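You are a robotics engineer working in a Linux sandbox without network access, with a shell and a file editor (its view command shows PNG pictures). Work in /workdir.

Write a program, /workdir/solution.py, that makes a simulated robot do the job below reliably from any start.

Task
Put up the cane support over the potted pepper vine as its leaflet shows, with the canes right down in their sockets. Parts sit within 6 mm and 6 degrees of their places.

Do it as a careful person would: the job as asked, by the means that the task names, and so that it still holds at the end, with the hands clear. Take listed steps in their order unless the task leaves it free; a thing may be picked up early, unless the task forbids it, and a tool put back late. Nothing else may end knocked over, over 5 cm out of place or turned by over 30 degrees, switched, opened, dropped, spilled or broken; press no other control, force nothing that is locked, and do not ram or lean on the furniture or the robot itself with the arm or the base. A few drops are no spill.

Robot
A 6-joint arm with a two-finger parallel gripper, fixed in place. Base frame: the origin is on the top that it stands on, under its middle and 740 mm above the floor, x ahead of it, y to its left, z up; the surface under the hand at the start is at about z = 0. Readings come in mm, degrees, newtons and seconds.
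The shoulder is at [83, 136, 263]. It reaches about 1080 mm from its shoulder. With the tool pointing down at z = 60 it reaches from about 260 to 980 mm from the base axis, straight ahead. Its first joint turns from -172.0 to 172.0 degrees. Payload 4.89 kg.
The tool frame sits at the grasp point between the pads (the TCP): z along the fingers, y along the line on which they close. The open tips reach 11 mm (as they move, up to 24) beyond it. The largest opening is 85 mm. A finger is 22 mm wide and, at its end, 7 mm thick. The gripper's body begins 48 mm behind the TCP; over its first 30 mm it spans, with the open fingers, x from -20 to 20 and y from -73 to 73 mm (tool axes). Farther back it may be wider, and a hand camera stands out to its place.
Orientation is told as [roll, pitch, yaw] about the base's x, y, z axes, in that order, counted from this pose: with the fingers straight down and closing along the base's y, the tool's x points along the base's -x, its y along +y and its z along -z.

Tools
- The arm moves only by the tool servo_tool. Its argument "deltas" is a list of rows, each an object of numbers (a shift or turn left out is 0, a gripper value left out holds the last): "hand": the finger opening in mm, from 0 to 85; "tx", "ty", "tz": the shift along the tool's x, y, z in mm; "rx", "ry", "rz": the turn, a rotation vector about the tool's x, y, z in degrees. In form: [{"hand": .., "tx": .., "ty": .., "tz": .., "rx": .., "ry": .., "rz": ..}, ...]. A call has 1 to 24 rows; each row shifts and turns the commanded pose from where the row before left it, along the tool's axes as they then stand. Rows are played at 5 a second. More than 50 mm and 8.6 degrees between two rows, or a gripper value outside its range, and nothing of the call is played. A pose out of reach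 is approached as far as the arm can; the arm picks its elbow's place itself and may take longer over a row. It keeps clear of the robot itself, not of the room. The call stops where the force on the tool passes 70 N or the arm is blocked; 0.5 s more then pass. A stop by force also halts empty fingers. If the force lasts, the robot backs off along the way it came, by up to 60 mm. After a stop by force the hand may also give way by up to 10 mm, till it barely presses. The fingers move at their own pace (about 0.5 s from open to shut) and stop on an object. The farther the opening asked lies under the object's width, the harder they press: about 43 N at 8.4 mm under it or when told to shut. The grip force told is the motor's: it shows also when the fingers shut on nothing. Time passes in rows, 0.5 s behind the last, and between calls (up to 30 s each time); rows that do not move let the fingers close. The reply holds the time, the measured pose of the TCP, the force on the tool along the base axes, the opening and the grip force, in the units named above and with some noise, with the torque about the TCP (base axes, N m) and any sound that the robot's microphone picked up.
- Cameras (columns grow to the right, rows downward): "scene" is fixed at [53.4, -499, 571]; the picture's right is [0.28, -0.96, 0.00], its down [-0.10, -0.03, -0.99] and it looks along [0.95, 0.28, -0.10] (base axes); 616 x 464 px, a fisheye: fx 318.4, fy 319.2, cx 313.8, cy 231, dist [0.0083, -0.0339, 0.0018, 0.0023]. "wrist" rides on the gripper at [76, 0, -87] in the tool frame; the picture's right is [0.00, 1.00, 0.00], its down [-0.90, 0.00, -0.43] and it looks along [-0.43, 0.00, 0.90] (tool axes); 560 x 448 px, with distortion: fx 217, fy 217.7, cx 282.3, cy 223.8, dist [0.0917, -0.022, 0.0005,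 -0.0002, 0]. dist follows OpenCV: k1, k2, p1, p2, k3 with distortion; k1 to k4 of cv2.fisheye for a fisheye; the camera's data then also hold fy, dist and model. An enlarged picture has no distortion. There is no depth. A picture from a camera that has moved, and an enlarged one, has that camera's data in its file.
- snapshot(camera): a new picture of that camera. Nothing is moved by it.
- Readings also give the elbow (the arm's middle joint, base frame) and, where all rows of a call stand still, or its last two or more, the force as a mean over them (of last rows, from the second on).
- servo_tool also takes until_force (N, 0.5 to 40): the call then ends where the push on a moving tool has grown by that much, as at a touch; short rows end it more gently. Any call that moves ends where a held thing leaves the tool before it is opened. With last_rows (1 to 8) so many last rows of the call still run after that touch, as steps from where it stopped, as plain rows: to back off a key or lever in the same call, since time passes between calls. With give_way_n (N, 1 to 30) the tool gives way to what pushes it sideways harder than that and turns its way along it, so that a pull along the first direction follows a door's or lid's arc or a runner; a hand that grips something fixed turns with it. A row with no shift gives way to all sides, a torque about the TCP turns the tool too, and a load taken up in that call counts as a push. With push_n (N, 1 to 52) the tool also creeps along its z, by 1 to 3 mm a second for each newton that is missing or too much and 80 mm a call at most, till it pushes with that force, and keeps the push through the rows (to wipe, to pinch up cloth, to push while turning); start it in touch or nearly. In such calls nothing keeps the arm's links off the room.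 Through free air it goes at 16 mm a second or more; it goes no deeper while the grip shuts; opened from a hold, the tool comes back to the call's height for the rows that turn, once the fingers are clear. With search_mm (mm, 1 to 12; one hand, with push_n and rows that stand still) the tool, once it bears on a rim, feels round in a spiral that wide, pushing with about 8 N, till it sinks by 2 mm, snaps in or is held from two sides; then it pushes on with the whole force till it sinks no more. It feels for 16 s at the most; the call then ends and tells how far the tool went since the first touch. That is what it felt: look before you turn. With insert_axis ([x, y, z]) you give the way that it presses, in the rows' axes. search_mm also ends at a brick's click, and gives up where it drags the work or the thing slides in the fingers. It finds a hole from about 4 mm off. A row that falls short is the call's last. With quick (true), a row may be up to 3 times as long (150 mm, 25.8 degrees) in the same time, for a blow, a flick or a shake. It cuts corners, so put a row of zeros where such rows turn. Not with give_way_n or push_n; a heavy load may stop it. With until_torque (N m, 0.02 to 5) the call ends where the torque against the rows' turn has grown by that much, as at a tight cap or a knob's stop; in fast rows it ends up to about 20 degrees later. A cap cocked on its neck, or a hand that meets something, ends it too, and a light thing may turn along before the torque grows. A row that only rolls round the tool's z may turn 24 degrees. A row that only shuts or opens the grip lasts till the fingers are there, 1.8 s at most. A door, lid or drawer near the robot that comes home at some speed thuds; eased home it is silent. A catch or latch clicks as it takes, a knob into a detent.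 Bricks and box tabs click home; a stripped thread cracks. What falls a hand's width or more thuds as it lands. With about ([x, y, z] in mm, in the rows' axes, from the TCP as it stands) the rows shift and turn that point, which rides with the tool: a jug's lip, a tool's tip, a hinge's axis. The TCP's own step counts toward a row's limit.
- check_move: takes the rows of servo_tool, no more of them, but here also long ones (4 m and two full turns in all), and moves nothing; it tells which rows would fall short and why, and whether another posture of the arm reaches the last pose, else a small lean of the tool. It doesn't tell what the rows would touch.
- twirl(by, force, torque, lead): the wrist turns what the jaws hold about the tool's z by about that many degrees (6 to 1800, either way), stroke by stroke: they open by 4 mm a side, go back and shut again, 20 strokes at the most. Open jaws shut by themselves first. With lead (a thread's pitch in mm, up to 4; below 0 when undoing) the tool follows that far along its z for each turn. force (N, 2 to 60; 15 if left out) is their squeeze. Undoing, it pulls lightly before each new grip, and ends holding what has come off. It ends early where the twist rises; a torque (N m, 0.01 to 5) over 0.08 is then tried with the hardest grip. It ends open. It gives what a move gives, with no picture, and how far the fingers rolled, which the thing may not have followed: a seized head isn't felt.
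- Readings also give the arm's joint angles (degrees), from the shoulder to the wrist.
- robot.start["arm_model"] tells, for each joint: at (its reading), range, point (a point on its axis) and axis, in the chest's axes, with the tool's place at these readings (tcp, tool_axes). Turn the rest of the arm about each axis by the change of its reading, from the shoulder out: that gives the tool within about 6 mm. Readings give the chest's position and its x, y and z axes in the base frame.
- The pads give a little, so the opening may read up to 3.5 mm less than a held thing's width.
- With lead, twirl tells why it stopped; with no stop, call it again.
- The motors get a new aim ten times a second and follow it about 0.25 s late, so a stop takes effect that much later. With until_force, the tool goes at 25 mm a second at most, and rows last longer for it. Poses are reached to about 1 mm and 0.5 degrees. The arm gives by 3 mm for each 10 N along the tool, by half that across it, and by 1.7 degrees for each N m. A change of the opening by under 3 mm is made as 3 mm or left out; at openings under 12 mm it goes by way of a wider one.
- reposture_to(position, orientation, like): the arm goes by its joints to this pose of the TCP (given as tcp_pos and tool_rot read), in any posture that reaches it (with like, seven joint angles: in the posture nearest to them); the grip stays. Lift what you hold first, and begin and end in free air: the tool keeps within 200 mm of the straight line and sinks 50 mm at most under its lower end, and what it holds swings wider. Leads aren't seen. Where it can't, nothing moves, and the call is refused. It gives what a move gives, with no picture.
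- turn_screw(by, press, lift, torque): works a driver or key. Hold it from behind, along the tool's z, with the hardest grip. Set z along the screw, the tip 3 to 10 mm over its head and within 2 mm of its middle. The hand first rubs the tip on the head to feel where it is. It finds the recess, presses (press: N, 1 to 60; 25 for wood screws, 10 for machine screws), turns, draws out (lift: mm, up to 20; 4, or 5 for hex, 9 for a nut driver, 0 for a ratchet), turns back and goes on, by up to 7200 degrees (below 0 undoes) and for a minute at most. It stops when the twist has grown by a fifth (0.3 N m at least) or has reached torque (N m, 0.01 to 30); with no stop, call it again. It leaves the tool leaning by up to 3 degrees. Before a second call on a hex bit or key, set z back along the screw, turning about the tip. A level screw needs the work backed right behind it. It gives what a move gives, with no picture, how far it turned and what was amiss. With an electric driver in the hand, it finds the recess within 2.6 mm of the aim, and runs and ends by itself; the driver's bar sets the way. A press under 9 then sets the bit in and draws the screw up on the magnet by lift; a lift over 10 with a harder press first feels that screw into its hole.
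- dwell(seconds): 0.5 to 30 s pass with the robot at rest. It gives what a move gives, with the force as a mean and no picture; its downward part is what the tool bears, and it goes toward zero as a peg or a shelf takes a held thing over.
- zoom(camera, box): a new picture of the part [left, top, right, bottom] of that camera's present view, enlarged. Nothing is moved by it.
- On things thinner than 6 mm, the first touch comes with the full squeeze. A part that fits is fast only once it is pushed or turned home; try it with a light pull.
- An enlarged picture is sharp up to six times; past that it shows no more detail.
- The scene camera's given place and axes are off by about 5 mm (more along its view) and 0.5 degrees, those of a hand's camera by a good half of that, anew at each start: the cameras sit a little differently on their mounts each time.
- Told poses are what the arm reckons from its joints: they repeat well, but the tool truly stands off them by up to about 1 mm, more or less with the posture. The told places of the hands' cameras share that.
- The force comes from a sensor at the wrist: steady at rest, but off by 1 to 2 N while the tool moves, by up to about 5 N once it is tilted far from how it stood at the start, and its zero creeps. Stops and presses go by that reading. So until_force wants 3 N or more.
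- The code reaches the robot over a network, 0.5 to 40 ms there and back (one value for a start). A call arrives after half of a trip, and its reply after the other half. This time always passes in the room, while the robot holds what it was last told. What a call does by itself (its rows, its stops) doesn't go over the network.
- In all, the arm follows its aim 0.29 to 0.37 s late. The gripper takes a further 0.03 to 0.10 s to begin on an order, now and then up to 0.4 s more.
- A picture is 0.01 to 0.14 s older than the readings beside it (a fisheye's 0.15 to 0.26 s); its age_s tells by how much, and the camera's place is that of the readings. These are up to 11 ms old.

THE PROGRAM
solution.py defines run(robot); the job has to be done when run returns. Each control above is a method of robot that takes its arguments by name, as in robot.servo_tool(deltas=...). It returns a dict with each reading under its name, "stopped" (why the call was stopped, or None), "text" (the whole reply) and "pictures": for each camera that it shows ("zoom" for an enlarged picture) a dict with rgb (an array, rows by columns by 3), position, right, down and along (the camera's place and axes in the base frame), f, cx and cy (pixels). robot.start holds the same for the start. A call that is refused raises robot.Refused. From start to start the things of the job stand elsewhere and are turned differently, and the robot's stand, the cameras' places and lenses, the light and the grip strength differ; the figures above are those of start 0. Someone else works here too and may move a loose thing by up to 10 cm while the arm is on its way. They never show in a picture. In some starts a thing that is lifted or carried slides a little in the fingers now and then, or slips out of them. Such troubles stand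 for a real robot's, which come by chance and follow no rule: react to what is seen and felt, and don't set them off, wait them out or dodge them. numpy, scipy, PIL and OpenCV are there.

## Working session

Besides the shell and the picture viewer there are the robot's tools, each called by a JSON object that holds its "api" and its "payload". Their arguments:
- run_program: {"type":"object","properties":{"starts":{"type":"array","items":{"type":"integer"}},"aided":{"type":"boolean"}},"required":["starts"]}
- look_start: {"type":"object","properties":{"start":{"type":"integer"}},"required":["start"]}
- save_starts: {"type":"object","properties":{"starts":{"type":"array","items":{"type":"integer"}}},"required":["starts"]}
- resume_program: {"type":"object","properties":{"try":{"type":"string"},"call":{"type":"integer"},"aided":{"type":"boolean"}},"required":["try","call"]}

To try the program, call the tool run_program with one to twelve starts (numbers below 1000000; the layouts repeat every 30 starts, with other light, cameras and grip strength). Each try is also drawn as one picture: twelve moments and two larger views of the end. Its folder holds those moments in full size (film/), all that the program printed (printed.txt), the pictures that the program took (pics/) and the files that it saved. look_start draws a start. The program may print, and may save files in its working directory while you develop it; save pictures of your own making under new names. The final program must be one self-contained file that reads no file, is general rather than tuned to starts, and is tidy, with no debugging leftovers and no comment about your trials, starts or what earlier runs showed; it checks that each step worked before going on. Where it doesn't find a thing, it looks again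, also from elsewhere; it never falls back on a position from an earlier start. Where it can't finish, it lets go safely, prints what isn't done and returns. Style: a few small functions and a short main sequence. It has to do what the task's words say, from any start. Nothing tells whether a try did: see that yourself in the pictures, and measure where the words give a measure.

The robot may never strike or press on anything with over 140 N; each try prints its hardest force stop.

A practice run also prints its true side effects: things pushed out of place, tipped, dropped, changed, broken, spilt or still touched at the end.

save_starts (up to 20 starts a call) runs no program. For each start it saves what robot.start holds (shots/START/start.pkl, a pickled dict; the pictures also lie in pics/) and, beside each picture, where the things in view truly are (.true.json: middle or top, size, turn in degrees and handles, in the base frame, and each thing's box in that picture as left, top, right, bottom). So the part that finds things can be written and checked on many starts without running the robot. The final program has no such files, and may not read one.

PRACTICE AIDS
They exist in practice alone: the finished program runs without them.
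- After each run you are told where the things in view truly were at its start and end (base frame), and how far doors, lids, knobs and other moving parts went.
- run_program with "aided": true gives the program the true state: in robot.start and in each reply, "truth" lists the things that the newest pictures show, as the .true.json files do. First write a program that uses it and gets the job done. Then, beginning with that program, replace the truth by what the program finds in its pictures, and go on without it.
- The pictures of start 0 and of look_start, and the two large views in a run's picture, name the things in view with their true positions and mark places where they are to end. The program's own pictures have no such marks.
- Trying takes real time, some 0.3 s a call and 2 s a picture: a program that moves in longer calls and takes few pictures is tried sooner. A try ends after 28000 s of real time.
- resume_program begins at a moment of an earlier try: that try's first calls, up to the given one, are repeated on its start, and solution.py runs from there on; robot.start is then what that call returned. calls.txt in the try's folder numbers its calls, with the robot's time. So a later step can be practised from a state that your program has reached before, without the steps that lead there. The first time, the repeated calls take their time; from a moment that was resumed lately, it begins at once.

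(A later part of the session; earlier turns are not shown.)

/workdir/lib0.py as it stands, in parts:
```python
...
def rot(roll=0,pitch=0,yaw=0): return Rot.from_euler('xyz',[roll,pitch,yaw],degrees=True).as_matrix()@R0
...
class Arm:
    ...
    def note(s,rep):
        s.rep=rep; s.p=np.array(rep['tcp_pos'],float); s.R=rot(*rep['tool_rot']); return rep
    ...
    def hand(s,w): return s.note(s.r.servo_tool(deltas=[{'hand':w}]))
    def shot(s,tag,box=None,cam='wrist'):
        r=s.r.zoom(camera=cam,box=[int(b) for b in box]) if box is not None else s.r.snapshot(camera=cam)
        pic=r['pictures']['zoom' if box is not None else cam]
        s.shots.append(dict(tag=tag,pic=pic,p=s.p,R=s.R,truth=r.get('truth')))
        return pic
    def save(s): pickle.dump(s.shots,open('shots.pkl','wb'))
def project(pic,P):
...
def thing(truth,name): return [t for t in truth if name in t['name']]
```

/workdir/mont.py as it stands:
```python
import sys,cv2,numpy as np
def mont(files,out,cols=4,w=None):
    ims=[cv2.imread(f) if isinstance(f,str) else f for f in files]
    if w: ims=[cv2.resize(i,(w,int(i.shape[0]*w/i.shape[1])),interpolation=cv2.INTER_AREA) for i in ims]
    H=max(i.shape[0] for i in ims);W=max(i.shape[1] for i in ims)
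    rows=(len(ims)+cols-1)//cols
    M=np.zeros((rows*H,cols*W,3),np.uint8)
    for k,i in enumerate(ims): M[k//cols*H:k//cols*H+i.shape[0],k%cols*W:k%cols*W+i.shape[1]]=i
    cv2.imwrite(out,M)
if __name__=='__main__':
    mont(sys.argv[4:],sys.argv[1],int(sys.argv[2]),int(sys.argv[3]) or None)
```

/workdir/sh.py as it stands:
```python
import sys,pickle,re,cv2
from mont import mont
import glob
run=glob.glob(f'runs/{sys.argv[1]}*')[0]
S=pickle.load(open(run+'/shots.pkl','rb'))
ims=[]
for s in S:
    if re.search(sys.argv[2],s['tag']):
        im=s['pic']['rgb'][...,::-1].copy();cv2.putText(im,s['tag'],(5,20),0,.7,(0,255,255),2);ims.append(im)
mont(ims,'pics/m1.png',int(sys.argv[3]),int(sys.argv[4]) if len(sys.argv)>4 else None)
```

View /workdir/pics/m1.png

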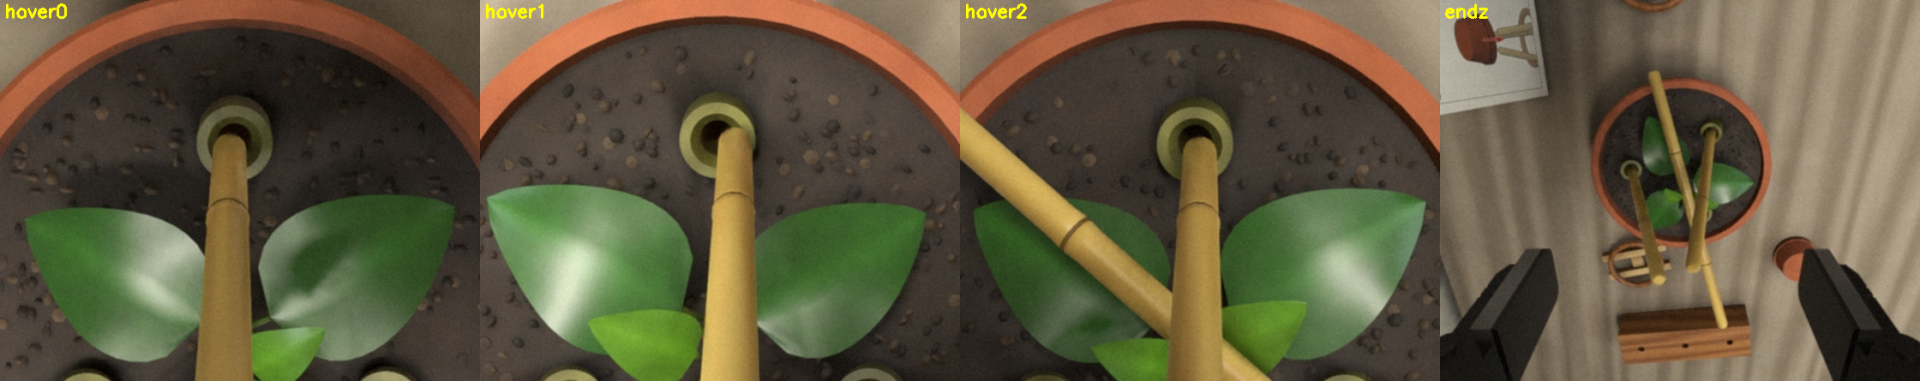

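```bash
cd /workdir; cat lib0.py > solution.py; cat >> solution.py <<'E'
def run(robot):
    a=Arm(robot)
    cp,cR=a.p.copy(),a.R.copy()
    def go(p,R=None,tag='',**kw):
        nonlocal cp,cR
        R=cR if R is None else R
        rows=a.rows(np.array(p,float),R,p0=cp,Ra=cR)
        a.note(robot.servo_tool(deltas=rows,**kw));cp,cR=np.array(p,float),R
        e=lambda:f"{(a.p-cp).round(1)} {Rot.from_matrix(a.R@cR.T).as_rotvec(degrees=True).round(1)}"
        s=e();a.note(robot.dwell(seconds=0.5));print(tag,s,'|',e(),a.rep['joint angles'])
    rng=np.random.default_rng(0)
    for k in range(8):
        go([470,-240,380]+rng.uniform(-50,50,3),rot(*rng.uniform(-15,15,2),rng.uniform(-60,60)),'far')
    go([470,-240,330],rot(0,12,-30),'far')
    for d in ([.3,0,0],[.3,0,0],[.3,0,0],[-.5,0,0],[-.5,0,0],[0,.5,0],[0,.5,0],[0,-1,0],[0,0,-3],[0,0,-3],[0,0,-10],[1,0,0],[0,0,-10],[-1,0,0],[0,0,-10],[0,0,0],[0,0,0]):
        go(cp+d,None,str(d))
    for w in (20,85,10):
        a.hand(w);print('hand',(a.p-cp).round(1),Rot.from_matrix(a.R@cR.T).as_rotvec(degrees=True).round(1))
    for k in range(3): go(cp+[0,0,-5],None,'until',until_force=5)
E
```

```text
(no output)
```

{"api": "run_program", "payload": {"starts": [27]}}

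```text
start 27: the program ran to its end; ended at 70 s after 61 calls; force stops 0; side effects: none; picture: runs/009_start27/film.png
truly, at the start (base frame, mm): pepper vine pot middle [475.0, -241.0, 84.0], turned 176.0 degrees; bamboo cane middle [755.0, -171.0, 120.0], turned -174.0 degrees; bamboo cane middle [762.0, -235.0, 120.0], turned -174.0 degrees; bamboo cane middle [768.0, -300.0, 120.0], turned -174.0 degrees; large rattan hoop middle [276.0, -270.0, 16.0], turned -173.0 degrees; small rattan hoop middle [639.0, -304.0, 16.0], turned -167.0 degrees; clay cane cap middle [630.0, -83.0, 17.0], turned -21.0 degrees; large hoop rest middle [276.0, -270.0, 6.0], turned -173.0 degrees; small hoop rest middle [639.0, -304.0, 6.0], turned -167.0 degrees; pepper vine support leaflet middle [200.0, -487.0, 133.0], turned 180.0 degrees; cane holder middle [762.0, -235.0, 23.0], turned -174.0 degrees
truly, at the end (base frame, mm): pepper vine pot middle [475.0, -241.0, 84.0], turned 176.0 degrees; bamboo cane middle [755.0, -171.0, 120.0], turned -174.0 degrees; bamboo cane middle [762.0, -235.0, 120.0], turned -174.0 degrees; bamboo cane middle [768.0, -300.0, 120.0], turned -174.0 degrees; large rattan hoop middle [276.0, -270.0, 16.0], turned -173.0 degrees; small rattan hoop middle [639.0, -304.0, 16.0], turned -167.0 degrees; clay cane cap middle [630.0, -83.0, 17.0], turned -21.0 degrees; small hoop rest middle [639.0, -304.0, 6.0], turned -167.0 degrees; large hoop rest middle [276.0, -270.0, 6.0], turned -173.0 degrees; cane holder middle [762.0, -235.0, 23.0], turned -174.0 degrees; pepper vine support leaflet middle [200.0, -487.0, 133.0], turned 180.0 degrees
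[ 0.   0.  -0.1] [-45.1, 4.2, 0.0, 100.6, 93.2, 93.1, -14.7]
[0.3, 0, 0] [ 0.2 -0.3  0.1] [ 0.   0.  -0.1] | [ 0.1 -0.3  0.1] [ 0.   0.  -0.1] [-45.1, 4.3, 0.0, 100.5, 93.2, 93.1, -14.7]
[0.3, 0, 0] [-0.2 -0.3  0.1] [ 0.   0.  -0.1] | [-0.2 -0.3  0.1] [ 0.   0.  -0.1] [-45.1, 4.3, 0.0, 100.5, 93.2, 93.1, -14.7]
[-0.5, 0, 0] [ 0.3 -0.3  0.1] [ 0.   0.  -0.1] | [ 0.3 -0.3  0.1] [ 0.   0.  -0.1] [-45.1, 4.3, 0.0, 100.5, 93.2, 93.1, -14.7]
[-0.5, 0, 0] [ 0.8 -0.3  0.1] [ 0.   0.  -0.1] | [ 0.8 -0.3  0.1] [ 0.   0.  -0.1] [-45.1, 4.3, 0.0, 100.5, 93.2, 93.1, -14.7]
[0, 0.5, 0] [-0.2 -0.3  0.1] [ 0.   0.  -0.1] | [-0.1 -0.3  0. ] [ 0.   0.  -0.1] [-45.1, 4.2, 0.0, 100.6, 93.2, 93.1, -14.7]
[0, 0.5, 0] [ 0.5  0.2 -0.1] [ 0.   0.  -0.1] | [ 0.5  0.2 -0.1] [ 0.   0.  -0.1] [-45.0, 4.2, 0.0, 100.6, 93.2, 93.1, -14.6]
[0, -1, 0] [-0.1  0.4  0. ] [ 0.   0.  -0.1] | [-0.   0.4  0. ] [ 0.   0.  -0.1] [-45.1, 4.2, 0.0, 100.6, 93.2, 93.1, -14.7]
[0, 0, -3] [ 0.1  0.2 -0.2] [ 0.   0.  -0.1] | [ 0.1  0.2 -0.2] [ 0.   0.  -0.1] [-45.1, 4.3, 0.0, 101.0, 93.7, 93.1, -14.7]
[0, 0, -3] [0.1 0.1 0. ] [ 0.   0.  -0.1] | [0.1 0.1 0.1] [ 0.   0.  -0.1] [-45.1, 4.4, 0.0, 101.3, 94.1, 93.1, -14.7]
[0, 0, -10] [-0.   0.4  0.7] [ 0.   0.  -0.1] | [-0.   0.4  0.8] [ 0.   0.  -0.1] [-45.1, 4.7, 0.0, 102.3, 95.5, 93.1, -14.7]
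[1, 0, 0] [-0.2 -0.3 -0.5] [ 0.   0.  -0.1] | [-0.3 -0.3 -0.4] [ 0.   0.  -0.1] [-45.1, 4.9, 0.0, 102.3, 95.6, 93.1, -14.7]
[0, 0, -10] [-0.2 -0.2  0.5] [ 0.   0.  -0.1] | [-0.2 -0.2  0.6] [ 0.   0.  -0.1] [-45.1, 5.3, 0.0, 103.3, 96.9, 93.1, -14.7]
[-1, 0, 0] [ 0.8 -0.2  0.6] [ 0.   0.  -0.1] | [ 0.8 -0.2  0.6] [ 0.   0.  -0.1] [-45.1, 5.3, 0.0, 103.3, 96.9, 93.1, -14.7]
[0, 0, -10] [0.2 0.2 0.2] [ 0.   0.  -0.1] | [0.2 0.3 0.2] [ 0.   0.  -0.1] [-45.1, 5.7, 0.0, 104.5, 98.5, 93.1, -14.7]
[0, 0, 0] [0.2 0.3 0.2] [ 0.   0.  -0.1] | [0.2 0.3 0.2] [ 0.   0.  -0.1] [-45.1, 5.7, 0.0, 104.5, 98.5, 93.1, -14.7]
[0, 0, 0] [0.2 0.3 0.2] [ 0.   0.  -0.1] | [0.2 0.3 0.2] [ 0.   0.  -0.1] [-45.1, 5.7, 0.0, 104.5, 98.5, 93.1, -14.7]
hand [0.2 0.3 0.2] [ 0.   0.  -0.1]
hand [0.2 0.3 0.2] [ 0.   0.  -0.1]
hand [0.2 0.3 0.1] [ 0.   0.  -0.1]
until [ 0.3  0.2 -0.3] [ 0.   0.  -0.1] | [ 0.4  0.2 -0.3] [0. 0. 0.] [-45.1, 5.9, 0.0, 105.0, 99.3, 93.1, -14.7]
until [ 0.2  0.3 -0.4] [0. 0. 0.] | [ 0.2  0.3 -0.3] [ 0.   0.  -0.1] [-45.1, 6.2, 0.0, 105.5, 100.1, 93.1, -14.7]
until [0.3 0.2 0. ] [ 0.   0.  -0.1] | [ 0.3  0.2 -0.1] [ 0.   0.  -0.1] [-45.1, 6.4, 0.0, 106.0, 100.8, 93.1, -14.7]
```

```bash
cd /workdir; cat runs/009*/printed.txt | head -12
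```

```text
far [0.  0.7 0. ] [-0.   0.1  0.1] | [-0.2  0.8 -0.1] [ 0.  0. -0.] [-43.2, -4.5, 0.0, 116.6, 127.2, 98.4, -95.0]
far [ 0.1  0.5 -0.4] [ 0.2  0.1 -0. ] | [ 0.   0.4 -0.3] [0.2 0.1 0.1] [-51.4, -3.2, 0.0, 101.6, 90.7, 75.7, 8.4]
far [ 0.3 -0.4  0.7] [-0.1  0.1  0. ] | [ 0.3 -0.1  0.4] [-0.1  0.1 -0.1] [-40.6, 5.2, 0.0, 91.8, 96.4, 104.7, -46.3]
far [-0.1  0.1  0.5] [0.1 0.  0. ] | [0.  0.  0.5] [ 0.2 -0.1  0. ] [-44.1, -6.5, 0.0, 115.7, 116.6, 99.6, -62.9]
far [-0.3  0.5  0.2] [-0.1 -0.1 -0.1] | [-0.2  0.5 -0. ] [ 0.1 -0.  -0.2] [-47.3, 6.3, 0.0, 83.1, 73.9, 88.8, -64.7]
far [-0.   0.6 -0. ] [ 0.1  0.  -0. ] | [0.1 0.5 0.1] [-0.   0.1  0.1] [-48.8, 0.9, 0.0, 103.5, 100.8, 84.4, -26.2]
far [ 0.   0.4 -0.1] [-0.1 -0.1 -0.1] | [-0.2  0.3 -0.2] [ 0.  -0.1 -0.1] [-40.7, -6.5, 0.0, 99.4, 92.3, 94.7, -19.2]
far [-0.   0.5 -0.1] [-0.1 -0.   0. ] | [-0.   0.6 -0.1] [-0.1 -0.  -0.1] [-53.3, 0.4, 0.0, 99.9, 92.5, 78.2, -69.7]
far [-0.3  0.2 -0.1] [-0.  -0.  -0.2] | [-0.4  0.1 -0.1] [ 0.   0.  -0.1] [-45.1, 4.2, 0.0, 100.6, 93.2, 93.1, -14.7]
[0.3, 0, 0] [-0.7  0.1 -0.1] [ 0.   0.  -0.1] | [-0.7  0.1 -0.1] [ 0.   0.  -0.1] [-45.1, 4.2, 0.0, 100.6, 93.2, 93.1, -14.7]
[0.3, 0, 0] [ 0.2 -0.3  0.1] [ 0.   0.  -0.1] | [ 0.1 -0.3  0.1] [ 0.   0.  -0.1] [-45.1, 4.3, 0.0, 100.5, 93.2, 93.1, -14.7]
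[0.3, 0, 0] [-0.2 -0.3  0.1] [ 0.   0.  -0.1] | [-0.2 -0.3  0.1] [ 0.   0.  -0.1] [-45.1, 4.3, 0.0, 100.5, 93.2, 93.1, -14.7]
```

```bash
cd /workdir; python3 - <<'E'
from lib0 import *
import glob
for r in ('005','008'):
  S=pickle.load(open(glob.glob(f'runs/{r}*/shots.pkl')[0],'rb'))
  for s in S:
    w=s['pic'];R=s['R']
    if 'model' in w: print(s['tag'].ljust(18),(R.T@(w['position']-s['p'])).round(1),(R.T@w['along']).round(4),(R.T@w['right']).round(4),w['age_s'])
E
```

```text
pot0_full          [ 75.2  -0.  -85.4] [-4.315e-01 -9.000e-04  9.021e-01] [0.001  1.     0.0017] 0.098
pot60_full         [ 75.5  -1.3 -85.4] [-0.4285 -0.0011  0.9036] [1.0e-04 1.0e+00 1.3e-03] 0.11
pot100_full        [ 76.6  -1.5 -85.5] [-4.288e-01  8.000e-04  9.033e-01] [ 1.8e-03  1.0e+00 -1.0e-04] 0.089
pot0_full          [ 75.2  -0.2 -85.6] [-0.4303 -0.001   0.9027] [3.0e-04 1.0e+00 1.3e-03] 0.114
pot-60_full        [ 75.6   1.1 -85.5] [-4.329e-01 -2.000e-04  9.014e-01] [1.6000e-03 1.0001e+00 9.0000e-04] 0.093
pot-120_full       [ 76.9   1.2 -85.8] [-0.4311  0.0015  0.9023] [ 4.0e-04  1.0e+00 -1.5e-03] 0.095
pot-180_full       [ 77.7  -0.1 -85.4] [-0.4293  0.0021  0.9031] [ 0.0016  1.     -0.0015] 0.096
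pottop_full        [ 74.6  -0.2 -85.8] [-0.4299 -0.001   0.9029] [8.0e-04 1.0e+00 1.6e-03] 0.109
potside_full       [ 75.8  -0.2 -85.1] [-0.4304 -0.0017  0.9026] [0.0012 1.     0.0024] 0.087
cap_full           [ 75.2   0.  -85.6] [-0.431  -0.0016  0.9024] [7.0e-04 1.0e+00 2.1e-03] 0.097
small rattan_full  [ 75.3   0.1 -85.7] [-0.4319 -0.0025  0.9019] [5.0e-04 1.0e+00 3.2e-03] 0.091
large rattan_full  [ 74.9  -0.  -85.8] [-0.431  -0.0013  0.9023] [8.0e-04 1.0e+00 1.8e-03] 0.117
canes_full         [ 75.4  -0.1 -85.5] [-4.305e-01 -3.000e-04  9.026e-01] [0.002  1.     0.0013] 0.093
hoverfull0         [ 76.1  -1.3 -85.7] [-4.277e-01 -1.000e-04  9.039e-01] [6.0000e-04 1.0001e+00 3.0000e-04] 0.091
in0                [ 76.1  -1.6 -86. ] [-4.283e-01 -8.000e-04  9.037e-01] [3.0e-04 1.0e+00 1.1e-03] 0.104
out0               [ 76.1  -1.4 -85.5] [-4.288e-01 -2.000e-04  9.034e-01] [4.e-04 1.e+00 4.e-04] 0.09
hoverfull1         [ 77.2   0.6 -85.4] [-0.4306  0.0022  0.9025] [ 0.002   1.     -0.0015] 0.089
in1                [ 77.3   0.4 -85.4] [-0.4302  0.0027  0.9027] [ 0.0019  1.     -0.0021] 0.104
out1               [ 77.2   0.6 -85.5] [-0.4312  0.0022  0.9022] [ 6.0e-04  1.0e+00 -2.2e-03] 0.112
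hoverfull2         [ 75.2   0.7 -85.5] [-0.4317 -0.0019  0.9019] [2.0e-04 1.0e+00 2.1e-03] 0.089
in2                [ 74.9   0.7 -85.9] [-4.321e-01 -7.000e-04  9.019e-01] [3.e-04 1.e+00 9.e-04] 0.116
out2               [ 75.1   0.8 -85.8] [-0.4323 -0.0011  0.9017] [3.0000e-04 1.0001e+00 1.3000e-03] 0.091
end                [ 74.6   0.  -85.5] [-0.4315 -0.0022  0.9022] [8.0e-04 1.0e+00 2.8e-03] 0.096
```

```bash
cd /workdir; cat >> lib0.py <<'E'
def turn(axis,deg): return Rot.from_rotvec(np.array(axis,float)*deg,degrees=True).as_matrix()
class Arm2(Arm):
    def __init__(s,robot):
        super().__init__(robot); s.cp,s.cR=s.p.copy(),s.R.copy()
    def move(s,p,R=None,hand=None,step=40,turn=8,**kw):
        R=s.cR if R is None else R; p=np.array(p,float)
        rows=s.rows(p,R,step,turn,s.cp,s.cR)
        if hand is not None: rows[0]['hand']=hand
        for i in range(0,len(rows),24):
            rep=s.note(s.r.servo_tool(deltas=rows[i:i+24],**kw))
            if rep['stopped']:
                d=(p-s.cp)/np.linalg.norm(p-s.cp);s.cp=s.cp+d*((s.p-s.cp)@d);return rep
        s.cp,s.cR=p,R
        return rep
    def settle(s): return s.note(s.r.dwell(seconds=0.5))
    def st(a,tag): print(tag,a.rep['tcp_pos'],a.rep['tool_rot'],'F',a.rep['ft_force'],a.rep['wrist_torque'],a.rep['width'],a.rep['grip_force'],(a.rep['stopped'] or '')[:30])
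    def truth(s,*names):
        T=s.r.snapshot(camera='wrist')['truth']
        return [(x['name'][:7],x['centre'],x['tilt'],x['yaw'],x['foot_top_z']) for x in T if any(n in x['name'] for n in names)]
E
cat lib0.py > solution.py; cat >> solution.py <<'E'
def run(robot):
    a=Arm2(robot)
    T=robot.start['truth']
    pot=np.array([475.3,-241.5,83.8]);pyaw=175.6
    for k,c in enumerate(thing(T,'bamboo')):
        c=np.array(c['centre'])+[.3,-.5,0]
        az=(pyaw+90+120*k+180)%360-180   # socket direction
        yaw=(az+180+220)%360-220
        Rg=rot(0,0,0)
        a.move([a.p[0],a.p[1],360])
        a.move([c[0],c[1],360],rot(0,0,a.rep['tool_rot'][2]/2))
        a.move([c[0],c[1],280],Rg,hand=40)
        a.move([c[0],c[1],225],Rg)
        a.hand(0);a.st('shut')
        a.move([c[0],c[1],280],Rg,step=20)
        a.move([c[0],c[1],400],Rg)
        t=np.radians(12);e=np.array([np.cos(np.radians(az)),np.sin(np.radians(az)),0])
        n=-e*np.sin(t)+np.array([0,0,np.cos(t)]);m=pot+49.7*e
        Ri=Rot.from_rotvec(np.cross([0,0,1],-e)*t).as_matrix()@rot(0,0,yaw)
        q=m+n*(220+20)
        a.move([(q[0]+c[0])/2,(q[1]+c[1])/2,420],rot(0,0,yaw/2))
        a.move(m+n*(220+110),Ri)
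        for dx,dy in((0,0),(2,0),(-2,0),(0,2),(0,-2)):
            h=m+n*(220+6)+Ri@[dx,dy,0]
            a.move(h,Ri);a.settle();a.st('hover')
            pic=a.shot(f'hoverfull{k}');u,v=project(pic,m)
            a.shot(f'hover{k}',[u-46,v-30,u+46,v+44])
            a.move(h-n*66,step=3,until_force=8);print('  depth',round(float(220-(a.p-m)@n),1),(a.R.T@a.rep['ft_force']).round(1),a.rep['stopped'])
            if 220-(a.p-m)@n>45:break
        a.hand(16)
        a.move(a.cp+n*70);print(a.truth('bamboo','pot'))
    a.move([a.p[0],a.p[1],380])
    a.move([pot[0]-60,pot[1],330],rot(),hand=85);a.settle();a.shot('end');a.shot('endz',[180,100,380,340])
    a.save()
E
```

```text
(no output)
```

{"api": "run_program", "payload": {"starts": [27], "aided": true}}

```text
start 27: the program ran to its end; ended at 77 s after 56 calls; force stops 0; side effects: none; picture: runs/010_start27/film.png
truly, at the start (base frame, mm): pepper vine pot middle [475.0, -241.0, 84.0], turned 176.0 degrees; bamboo cane middle [755.0, -171.0, 120.0], turned -174.0 degrees; bamboo cane middle [762.0, -235.0, 120.0], turned -174.0 degrees; bamboo cane middle [768.0, -300.0, 120.0], turned -174.0 degrees; large rattan hoop middle [276.0, -270.0, 16.0], turned -173.0 degrees; small rattan hoop middle [639.0, -304.0, 16.0], turned -167.0 degrees; clay cane cap middle [630.0, -83.0, 17.0], turned -21.0 degrees; large hoop rest middle [276.0, -270.0, 6.0], turned -173.0 degrees; small hoop rest middle [639.0, -304.0, 6.0], turned -167.0 degrees; pepper vine support leaflet middle [200.0, -487.0, 133.0], turned 180.0 degrees; cane holder middle [762.0, -235.0, 23.0], turned -174.0 degrees
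truly, at the end (base frame, mm): pepper vine pot middle [475.0, -241.0, 84.0], turned 176.0 degrees; bamboo cane middle [472.0, -278.0, 142.0], turned -88.0 degrees; bamboo cane middle [508.0, -225.0, 142.0], turned 35.0 degrees; bamboo cane middle [444.0, -220.0, 142.0], turned 153.0 degrees; large rattan hoop middle [276.0, -270.0, 16.0], turned -173.0 degrees; small rattan hoop middle [639.0, -304.0, 16.0], turned -167.0 degrees; clay cane cap middle [630.0, -83.0, 17.0], turned -21.0 degrees; large hoop rest middle [276.0, -270.0, 6.0], turned -173.0 degrees; small hoop rest middle [639.0, -304.0, 6.0], turned -167.0 degrees; pepper vine support leaflet middle [200.0, -487.0, 133.0], turned 180.0 degrees
shut [754.9, -170.9, 225.3] [-0.1, -0.1, 0.0] F [-0.5, -0.2, 1.1] [0.03, -0.06, -0.01] 8.9 40.6 
hover [474.8, -243.6, 304.6] [0.1, 12.2, 85.4] F [0.0, 0.1, 0.4] [0.02, 0.0, -0.01] 8.9 40.8 
  depth 55.0 [-0.3  0.1 -1.7] stopped in row 22: the force on the tool changed by as much as was asked; the commanded pose now lies on the row's line, as far along as the tool got
[('pepper ', [475.0, -241.0, 84.0], 0, 176.0, [0.0, 167.0]), ('bamboo ', [472.0, -278.0, 142.0], 13, -88.0, [29.0, 256.0]), ('bamboo ', [762.0, -235.0, 120.0], 0, -174.0, [5.0, 235.0]), ('bamboo ', [768.0, -300.0, 120.0], 0, -174.0, [5.0, 235.0])]
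shut [762.6, -234.9, 224.6] [0.1, 0.1, 0.0] F [-0.1, 0.1, 0.2] [-0.07, -0.01, 0.0] 8.9 41.0 
hover [477.8, -239.9, 304.3] [-0.1, 12.0, -154.3] F [-0.8, 0.0, 0.2] [-0.01, -0.12, -0.01] 8.9 40.2 
  depth 55.4 [-0.5 -0.1 -0.9] stopped in row 22: the force on the tool changed by as much as was asked; the commanded pose now lies on the row's line, as far along as the tool got
[('pepper ', [475.0, -241.0, 84.0], 0, 176.0, [0.0, 167.0]), ('bamboo ', [472.0, -278.0, 142.0], 13, -88.0, [29.0, 256.0]), ('bamboo ', [509.0, -225.0, 142.0], 13, 32.0, [29.0, 256.0]), ('bamboo ', [768.0, -300.0, 120.0], 0, -174.0, [5.0, 235.0])]
shut [768.5, -300.7, 224.8] [-0.1, 0.1, -0.1] F [-0.4, 0.1, 0.8] [0.01, -0.07, 0.0] 8.9 40.6 
hover [473.2, -239.4, 304.3] [-0.1, 12.0, -34.2] F [0.7, -0.5, -0.1] [0.07, 0.08, -0.01] 8.9 41.0 
  depth 55.5 [-0.9  0.1 -0.9] stopped in row 22: the force on the tool changed by as much as was asked; the commanded pose now lies on the row's line, as far along as the tool got
[('pepper ', [475.0, -241.0, 84.0], 0, 176.0, [0.0, 167.0]), ('bamboo ', [472.0, -278.0, 142.0], 13, -88.0, [29.0, 256.0]), ('bamboo ', [508.0, -225.0, 142.0], 12, 35.0, [29.0, 256.0]), ('bamboo ', [444.0, -220.0, 142.0], 12, 153.0, [29.0, 256.0])]
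```

```bash
cd /workdir; cat lib0.py > solution.py; cat >> solution.py <<'E'
def run(robot):
    a=Arm2(robot)
    pot=np.array([475.3,-241.5,0]);hoop=np.array([276.2,-270.4,15.5])
    def pose(c,phi,b=27,Rh=47.5):
        R=turn([0,0,1],phi)@turn([0,1,0],b)@rot(0,0,90)
        return c+turn([0,0,1],phi)@[Rh,0,0]-R[:,2]*17,R
    p,R=pose(hoop,187)
    a.move(p+[0,0,300],R,hand=22);a.st('high')
    a.move(p+[0,0,100],R);a.settle();a.st('look');a.shot('look')
    a.move(p-R[:,2]*30,R);a.settle();a.st('near');a.shot('near')
    a.move(p,R,step=5,until_force=5);a.st('at');a.shot('at');print(a.truth('large'))
    a.hand(0);a.st('shut');print(a.truth('large'))
    a.move(p+[0,0,30],step=10);a.settle();a.st('up');a.shot('up');print(a.truth('large'))
    a.move(p+[0,0,280]);a.settle();a.st('up');a.shot('up2');print(a.truth('large'))
    p,R=pose(pot+[0,0,290],205.6)
    a.move(p,R);a.settle();a.st('over');a.shot('over');print(a.truth('large'))
    a.move(p-[0,0,140],step=15);a.settle();a.st('low');a.shot('low');print(a.truth('large'))
    a.save()
E
```

```text
(no output)
```

{"api": "resume_program", "payload": {"try": "010_start27", "call": 54, "aided": true}}

```text
start 27: the program ran to its end; ended at 101 s after 28 calls; force stops 0; side effects: pv hoop large is still touched; picture: runs/011_start27/film.png
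truly, at the start (base frame, mm): pepper vine pot middle [475.0, -241.0, 84.0], turned 176.0 degrees; bamboo cane middle [755.0, -171.0, 120.0], turned -174.0 degrees; bamboo cane middle [762.0, -235.0, 120.0], turned -174.0 degrees; bamboo cane middle [768.0, -300.0, 120.0], turned -174.0 degrees; large rattan hoop middle [276.0, -270.0, 16.0], turned -173.0 degrees; small rattan hoop middle [639.0, -304.0, 16.0], turned -167.0 degrees; clay cane cap middle [630.0, -83.0, 17.0], turned -21.0 degrees; large hoop rest middle [276.0, -270.0, 6.0], turned -173.0 degrees; small hoop rest middle [639.0, -304.0, 6.0], turned -167.0 degrees; pepper vine support leaflet middle [200.0, -487.0, 133.0], turned 180.0 degrees; cane holder middle [762.0, -235.0, 23.0], turned -174.0 degrees
truly, at the end (base frame, mm): pepper vine pot middle [475.0, -241.0, 84.0], turned 176.0 degrees; bamboo cane middle [472.0, -278.0, 142.0], turned -88.0 degrees; bamboo cane middle [508.0, -225.0, 142.0], turned 35.0 degrees; bamboo cane middle [444.0, -220.0, 142.0], turned 153.0 degrees; large rattan hoop middle [475.0, -241.0, 148.0], turned -154.0 degrees; small rattan hoop middle [639.0, -304.0, 16.0], turned -167.0 degrees; clay cane cap middle [630.0, -83.0, 17.0], turned -21.0 degrees; large hoop rest middle [276.0, -270.0, 6.0], turned -173.0 degrees; small hoop rest middle [639.0, -304.0, 6.0], turned -167.0 degrees; pepper vine support leaflet middle [200.0, -487.0, 133.0], turned 180.0 degrees; cane holder middle [762.0, -235.0, 23.0], turned -174.0 degrees
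high [221.5, -277.2, 329.8] [27.3, 0.0, -83.0] F [-1.2, 0.6, -0.6] [-0.05, -0.19, -0.06] 22.6 0.0 
look [221.8, -277.0, 130.6] [27.2, 0.0, -82.9] F [-1.2, 0.6, -0.5] [-0.09, -0.19, -0.05] 22.6 0.1 
near [208.0, -279.2, 56.8] [27.2, 0.0, -82.9] F [-1.8, 0.1, -0.1] [0.0, -0.25, -0.03] 22.6 0.1 
at [221.3, -277.4, 30.4] [27.2, 0.0, -82.9] F [-1.9, 0.5, -0.2] [-0.08, -0.29, -0.05] 22.6 0.1 
[('large r', [276.0, -270.0, 16.0], 0, -173.0, [12.0, 19.0]), ('large h', [276.0, -270.0, 6.0], 0, -173.0, [0.0, 12.0])]
shut [221.3, -277.4, 30.4] [27.2, 0.0, -82.9] F [-1.7, 0.3, 0.1] [-0.06, -0.27, -0.03] 8.5 41.3 
[('large r', [276.0, -270.0, 16.0], 0, -173.0, [12.0, 20.0]), ('large h', [276.0, -270.0, 6.0], 0, -173.0, [0.0, 12.0])]
up [221.6, -277.2, 60.1] [27.2, 0.0, -82.9] F [-0.5, 0.2, -0.3] [-0.03, -0.08, -0.05] 8.5 40.6 
[('large r', [276.0, -270.0, 45.0], 0, -173.0, [41.0, 49.0]), ('large h', [276.0, -270.0, 6.0], 0, -173.0, [0.0, 12.0])]
up [221.4, -277.2, 309.9] [27.2, 0.0, -82.9] F [-1.5, 0.0, -0.6] [0.0, -0.25, -0.02] 8.5 40.6 
[('large r', [276.0, -270.0, 294.0], 0, -173.0, [290.0, 298.0]), ('large h', [276.0, -270.0, 6.0], 0, -173.0, [0.0, 12.0])]
over [425.7, -265.1, 304.9] [26.9, -0.2, -64.3] F [-1.7, -0.1, -0.4] [-0.01, -0.26, -0.06] 8.5 40.9 
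[('large r', [475.0, -241.0, 289.0], 1, -154.0, [285.0, 294.0]), ('large h', [276.0, -270.0, 6.0], 0, -173.0, [0.0, 12.0])]
low [425.5, -265.7, 163.7] [26.9, -0.2, -64.3] F [-1.3, -0.4, -0.4] [0.06, -0.18, -0.03] 8.5 41.2 
[('large r', [475.0, -241.0, 148.0], 1, -154.0, [144.0, 153.0]), ('large h', [276.0, -270.0, 6.0], 0, -173.0, [0.0, 12.0])]
```

```bash
cd /workdir; ls runs; tail -3 runs/011*/calls.txt; python3 sh.py 011 '.' 4 480
```

```text
002_start1
004_start11
005_start27
006_start27
007_start0
008_start27
009_start27
010_start27
011_start27
80 100.8 s dwell
81 100.8 s snapshot
82 100.8 s snapshot
```

View /workdir/pics/m1.png

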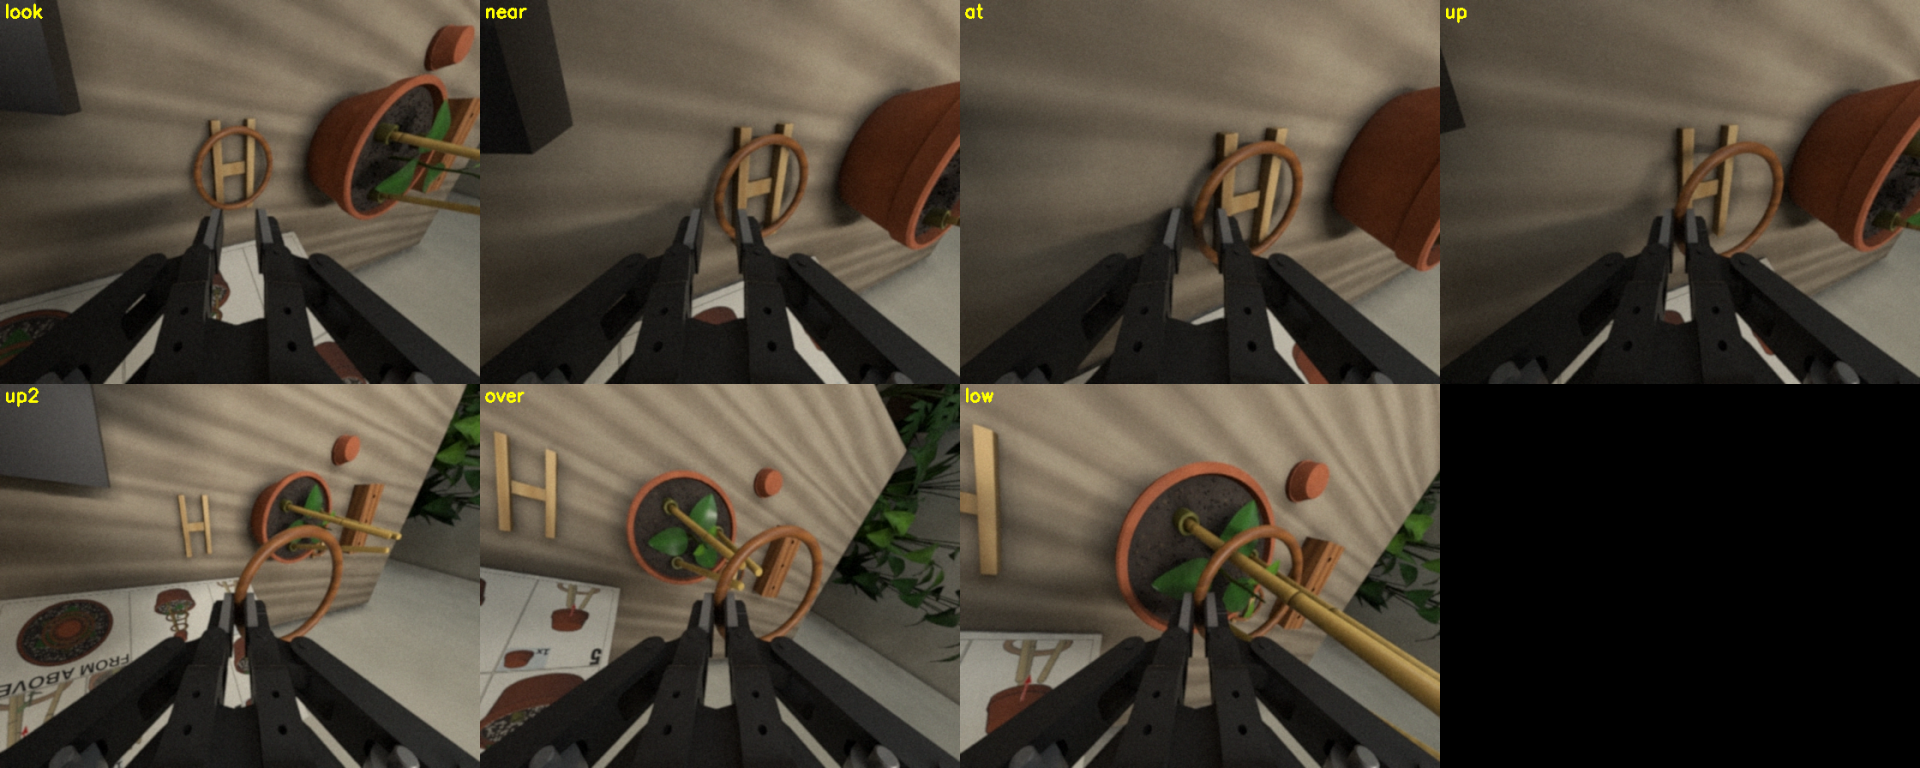

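```bash
cd /workdir; cat > mk_rel.sh <<'E'
cat lib0.py > solution.py; cat >> solution.py <<F
def run(robot):
    a=Arm2(robot)
    off=np.array([$1,$2,0]);z=$3
    a.move(a.cp+off);a.settle()
    a.move(a.cp+[0,0,z-148.5],step=2,until_force=3);a.st('rel');print(a.truth('large r'))
    a.hand(18);a.settle();a.st('open');print(a.truth('large r'))
    a.move(a.cp-a.cR[:,2]*40,step=10);a.settle();print(a.truth('large r','bamboo'))
F
E
sh mk_rel.sh 0 0 120
```

```text
(no output)
```

{"api": "resume_program", "payload": {"try": "011_start27", "call": 80, "aided": true}}

```text
start 27: the program ran to its end; ended at 111 s after 10 calls; force stops 0; side effects: none; picture: runs/012_start27/film.png
truly, at the start (base frame, mm): pepper vine pot middle [475.0, -241.0, 84.0], turned 176.0 degrees; bamboo cane middle [755.0, -171.0, 120.0], turned -174.0 degrees; bamboo cane middle [762.0, -235.0, 120.0], turned -174.0 degrees; bamboo cane middle [768.0, -300.0, 120.0], turned -174.0 degrees; large rattan hoop middle [276.0, -270.0, 16.0], turned -173.0 degrees; small rattan hoop middle [639.0, -304.0, 16.0], turned -167.0 degrees; clay cane cap middle [630.0, -83.0, 17.0], turned -21.0 degrees; large hoop rest middle [276.0, -270.0, 6.0], turned -173.0 degrees; small hoop rest middle [639.0, -304.0, 6.0], turned -167.0 degrees; pepper vine support leaflet middle [200.0, -487.0, 133.0], turned 180.0 degrees; cane holder middle [762.0, -235.0, 23.0], turned -174.0 degrees
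truly, at the end (base frame, mm): pepper vine pot middle [475.0, -241.0, 84.0], turned 176.0 degrees; bamboo cane middle [472.0, -278.0, 142.0], turned -88.0 degrees; bamboo cane middle [508.0, -225.0, 142.0], turned 37.0 degrees; bamboo cane middle [445.0, -220.0, 142.0], turned 152.0 degrees; large rattan hoop middle [475.0, -241.0, 131.0], turned -154.0 degrees; small rattan hoop middle [639.0, -304.0, 16.0], turned -167.0 degrees; clay cane cap middle [630.0, -83.0, 17.0], turned -21.0 degrees; large hoop rest middle [276.0, -270.0, 6.0], turned -173.0 degrees; small hoop rest middle [639.0, -304.0, 6.0], turned -167.0 degrees; pepper vine support leaflet middle [200.0, -487.0, 133.0], turned 180.0 degrees; cane holder middle [762.0, -235.0, 23.0], turned -174.0 degrees
rel [425.6, -265.5, 145.5] [26.8, -0.2, -64.3] F [-0.8, 0.3, -0.9] [0.01, -0.2, -0.04] 8.5 41.4 stopped in row 13: the force o
[('large r', [475.0, -241.0, 131.0], 0, -154.0, [126.0, 135.0])]
open [425.5, -265.6, 145.4] [27.3, 0.0, -64.3] F [-1.6, -0.1, -0.3] [0.01, -0.22, -0.05] 18.1 0.0 
[('large r', [475.0, -241.0, 131.0], 1, -154.0, [126.0, 135.0])]
[('bamboo ', [472.0, -278.0, 142.0], 13, -88.0, [29.0, 256.0]), ('bamboo ', [508.0, -225.0, 142.0], 13, 37.0, [29.0, 256.0]), ('bamboo ', [445.0, -220.0, 142.0], 13, 152.0, [29.0, 256.0]), ('large r', [475.0, -241.0, 131.0], 1, -154.0, [126.0, 135.0])]
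```

```bash
cd /workdir; sh mk_rel.sh 1.5 0.7 120
```

```text
(no output)
```

{"api": "resume_program", "payload": {"try": "011_start27", "call": 80, "aided": true}}

```text
start 27: the program ran to its end; ended at 110 s after 10 calls; force stops 0; side effects: none; picture: runs/013_start27/film.png
truly, at the start (base frame, mm): pepper vine pot middle [475.0, -241.0, 84.0], turned 176.0 degrees; bamboo cane middle [755.0, -171.0, 120.0], turned -174.0 degrees; bamboo cane middle [762.0, -235.0, 120.0], turned -174.0 degrees; bamboo cane middle [768.0, -300.0, 120.0], turned -174.0 degrees; large rattan hoop middle [276.0, -270.0, 16.0], turned -173.0 degrees; small rattan hoop middle [639.0, -304.0, 16.0], turned -167.0 degrees; clay cane cap middle [630.0, -83.0, 17.0], turned -21.0 degrees; large hoop rest middle [276.0, -270.0, 6.0], turned -173.0 degrees; small hoop rest middle [639.0, -304.0, 6.0], turned -167.0 degrees; pepper vine support leaflet middle [200.0, -487.0, 133.0], turned 180.0 degrees; cane holder middle [762.0, -235.0, 23.0], turned -174.0 degrees
truly, at the end (base frame, mm): pepper vine pot middle [475.0, -241.0, 84.0], turned 176.0 degrees; bamboo cane middle [472.0, -278.0, 142.0], turned -88.0 degrees; bamboo cane middle [508.0, -225.0, 142.0], turned 36.0 degrees; bamboo cane middle [445.0, -220.0, 142.0], turned 152.0 degrees; large rattan hoop middle [475.0, -241.0, 131.0], turned -154.0 degrees; small rattan hoop middle [639.0, -304.0, 16.0], turned -167.0 degrees; clay cane cap middle [630.0, -83.0, 17.0], turned -21.0 degrees; large hoop rest middle [276.0, -270.0, 6.0], turned -173.0 degrees; small hoop rest middle [639.0, -304.0, 6.0], turned -167.0 degrees; pepper vine support leaflet middle [200.0, -487.0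, 133.0], turned 180.0 degrees; cane holder middle [762.0, -235.0, 23.0], turned -174.0 degrees
rel [426.1, -264.9, 146.6] [26.8, -0.2, -64.3] F [-1.8, -0.8, -0.7] [0.04, -0.14, -0.01] 8.5 40.9 stopped in row 12: the force o
[('large r', [475.0, -241.0, 131.0], 1, -154.0, [127.0, 135.0])]
open [427.4, -264.8, 146.3] [27.3, 0.0, -64.3] F [-1.7, 0.0, -0.4] [0.01, -0.25, -0.07] 18.1 0.0 
[('large r', [475.0, -241.0, 131.0], 1, -154.0, [126.0, 136.0])]
[('bamboo ', [472.0, -278.0, 142.0], 13, -88.0, [29.0, 256.0]), ('bamboo ', [508.0, -225.0, 142.0], 13, 36.0, [29.0, 256.0]), ('bamboo ', [445.0, -220.0, 142.0], 13, 152.0, [29.0, 256.0]), ('large r', [475.0, -241.0, 131.0], 1, -154.0, [126.0, 136.0])]
```

```bash
cd /workdir; sh mk_rel.sh -1.5 -0.7 142
```

```text
(no output)
```

{"api": "resume_program", "payload": {"try": "011_start27", "call": 80, "aided": true}}

```text
start 27: the program ran to its end; ended at 109 s after 10 calls; force stops 0; side effects: none; picture: runs/014_start27/film.png
truly, at the start (base frame, mm): pepper vine pot middle [475.0, -241.0, 84.0], turned 176.0 degrees; bamboo cane middle [755.0, -171.0, 120.0], turned -174.0 degrees; bamboo cane middle [762.0, -235.0, 120.0], turned -174.0 degrees; bamboo cane middle [768.0, -300.0, 120.0], turned -174.0 degrees; large rattan hoop middle [276.0, -270.0, 16.0], turned -173.0 degrees; small rattan hoop middle [639.0, -304.0, 16.0], turned -167.0 degrees; clay cane cap middle [630.0, -83.0, 17.0], turned -21.0 degrees; large hoop rest middle [276.0, -270.0, 6.0], turned -173.0 degrees; small hoop rest middle [639.0, -304.0, 6.0], turned -167.0 degrees; pepper vine support leaflet middle [200.0, -487.0, 133.0], turned 180.0 degrees; cane holder middle [762.0, -235.0, 23.0], turned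 -174.0 degrees
truly, at the end (base frame, mm): pepper vine pot middle [475.0, -241.0, 84.0], turned 176.0 degrees; bamboo cane middle [472.0, -278.0, 142.0], turned -89.0 degrees; bamboo cane middle [508.0, -225.0, 142.0], turned 35.0 degrees; bamboo cane middle [444.0, -220.0, 142.0], turned 153.0 degrees; large rattan hoop middle [475.0, -241.0, 131.0], turned -154.0 degrees; small rattan hoop middle [639.0, -304.0, 16.0], turned -167.0 degrees; clay cane cap middle [630.0, -83.0, 17.0], turned -21.0 degrees; large hoop rest middle [276.0, -270.0, 6.0], turned -173.0 degrees; small hoop rest middle [639.0, -304.0, 6.0], turned -167.0 degrees; pepper vine support leaflet middle [200.0, -487.0, 133.0], turned 180.0 degrees; cane holder middle [762.0, -235.0, 23.0], turned -174.0 degrees
rel [424.3, -266.0, 158.0] [26.9, -0.2, -64.3] F [-1.3, -0.4, -0.5] [0.06, -0.19, -0.01] 8.5 40.5 
[('large r', [474.0, -242.0, 142.0], 1, -154.0, [138.0, 147.0])]
open [424.3, -266.0, 157.9] [27.3, 0.0, -64.3] F [-1.4, -0.4, -0.2] [0.06, -0.19, -0.01] 18.1 0.1 
[('large r', [475.0, -241.0, 131.0], 1, -154.0, [126.0, 136.0])]
[('bamboo ', [472.0, -278.0, 142.0], 13, -89.0, [29.0, 256.0]), ('bamboo ', [508.0, -225.0, 142.0], 13, 35.0, [29.0, 256.0]), ('bamboo ', [444.0, -220.0, 142.0], 13, 153.0, [29.0, 256.0]), ('large r', [475.0, -241.0, 131.0], 1, -154.0, [126.0, 136.0])]
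```

```bash
cd /workdir; tail -2 runs/012*/calls.txt; cat lib0.py > solution.py; cat >> solution.py <<'E'
def run(robot):
    a=Arm2(robot)
    pot=np.array([475.3,-241.5,0]);hoop=np.array([639.2,-304.4,15.5])
    def pose(c,phi,b=30):
        R=turn([0,0,1],phi)@turn([0,1,0],b)@rot(0,0,0)
        return c-R[:,2]*8,R
    a.move(a.cp-a.cR[:,2]*40);a.move([a.cp[0],a.cp[1],360])
    a.move([560,-260,380],rot(0,0,30),hand=85)
    p,R=pose(hoop,103)
    a.move([p[0],p[1],350],R);a.st('high')
    a.move(p+[0,0,100],R);a.settle();a.st('look');a.shot('look')
    a.move(p+[0,0,30],R);a.settle();a.st('near');a.shot('near')
    a.move(p,R,step=5,until_force=5);a.st('at');a.shot('at');print(a.truth('small'))
    a.hand(70);a.st('shut');print(a.truth('small'))
    a.hand(0);a.st('shut');print(a.truth('small'))
    a.move(p+[0,0,30],step=10);a.settle();a.st('up');a.shot('up');print(a.truth('small'))
    a.move(p+[0,0,280]);a.settle();a.st('up');a.shot('up2');print(a.truth('small'))
    p,R=pose(pot+[1,0,290],85.6)
    a.move(p,R);a.settle();a.st('over');a.shot('over');print(a.truth('small'))
    a.move(p-[0,0,80],step=15);a.settle();a.st('low');a.shot('low');print(a.truth('small'))
    a.move(p-[0,0,110],step=2,until_force=3);a.st('rel');print(a.truth('small r'))
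    a.hand(85);a.settle();a.st('open');print(a.truth('small r'))
    a.move(a.cp+[0,0,100],step=10);a.settle();print(a.truth('rattan','bamboo'));a.shot('done')
    cap=np.array([630.2,-83.4,0]);R=rot(0,0,0)
    a.move(cap+[0,0,350],R)
    a.move(cap+[0,0,120],R);a.settle();a.shot('caplook')
    a.move(cap+[0,0,24],R,step=5,until_force=5);a.st('at');a.hand(0);a.st('shut');print(a.truth('cap'));a.shot('capshut')
    a.move(cap+[0,0,320]);a.settle();a.shot('capup');print(a.truth('cap'))
    a.move(pot+[1,0,24+270]);a.settle();a.shot('capover');print(a.truth('cap'))
    a.move(pot+[1,0,24+210],step=3,until_force=5);a.st('rel');print(a.truth('cap'))
    a.hand(80);a.move(a.cp+[0,0,100],step=20);a.settle();print(a.truth('rattan','bamboo','cap'));a.shot('end')
    a.save()
E
```

```text
89 110.5 s dwell
90 110.5 s snapshot
```

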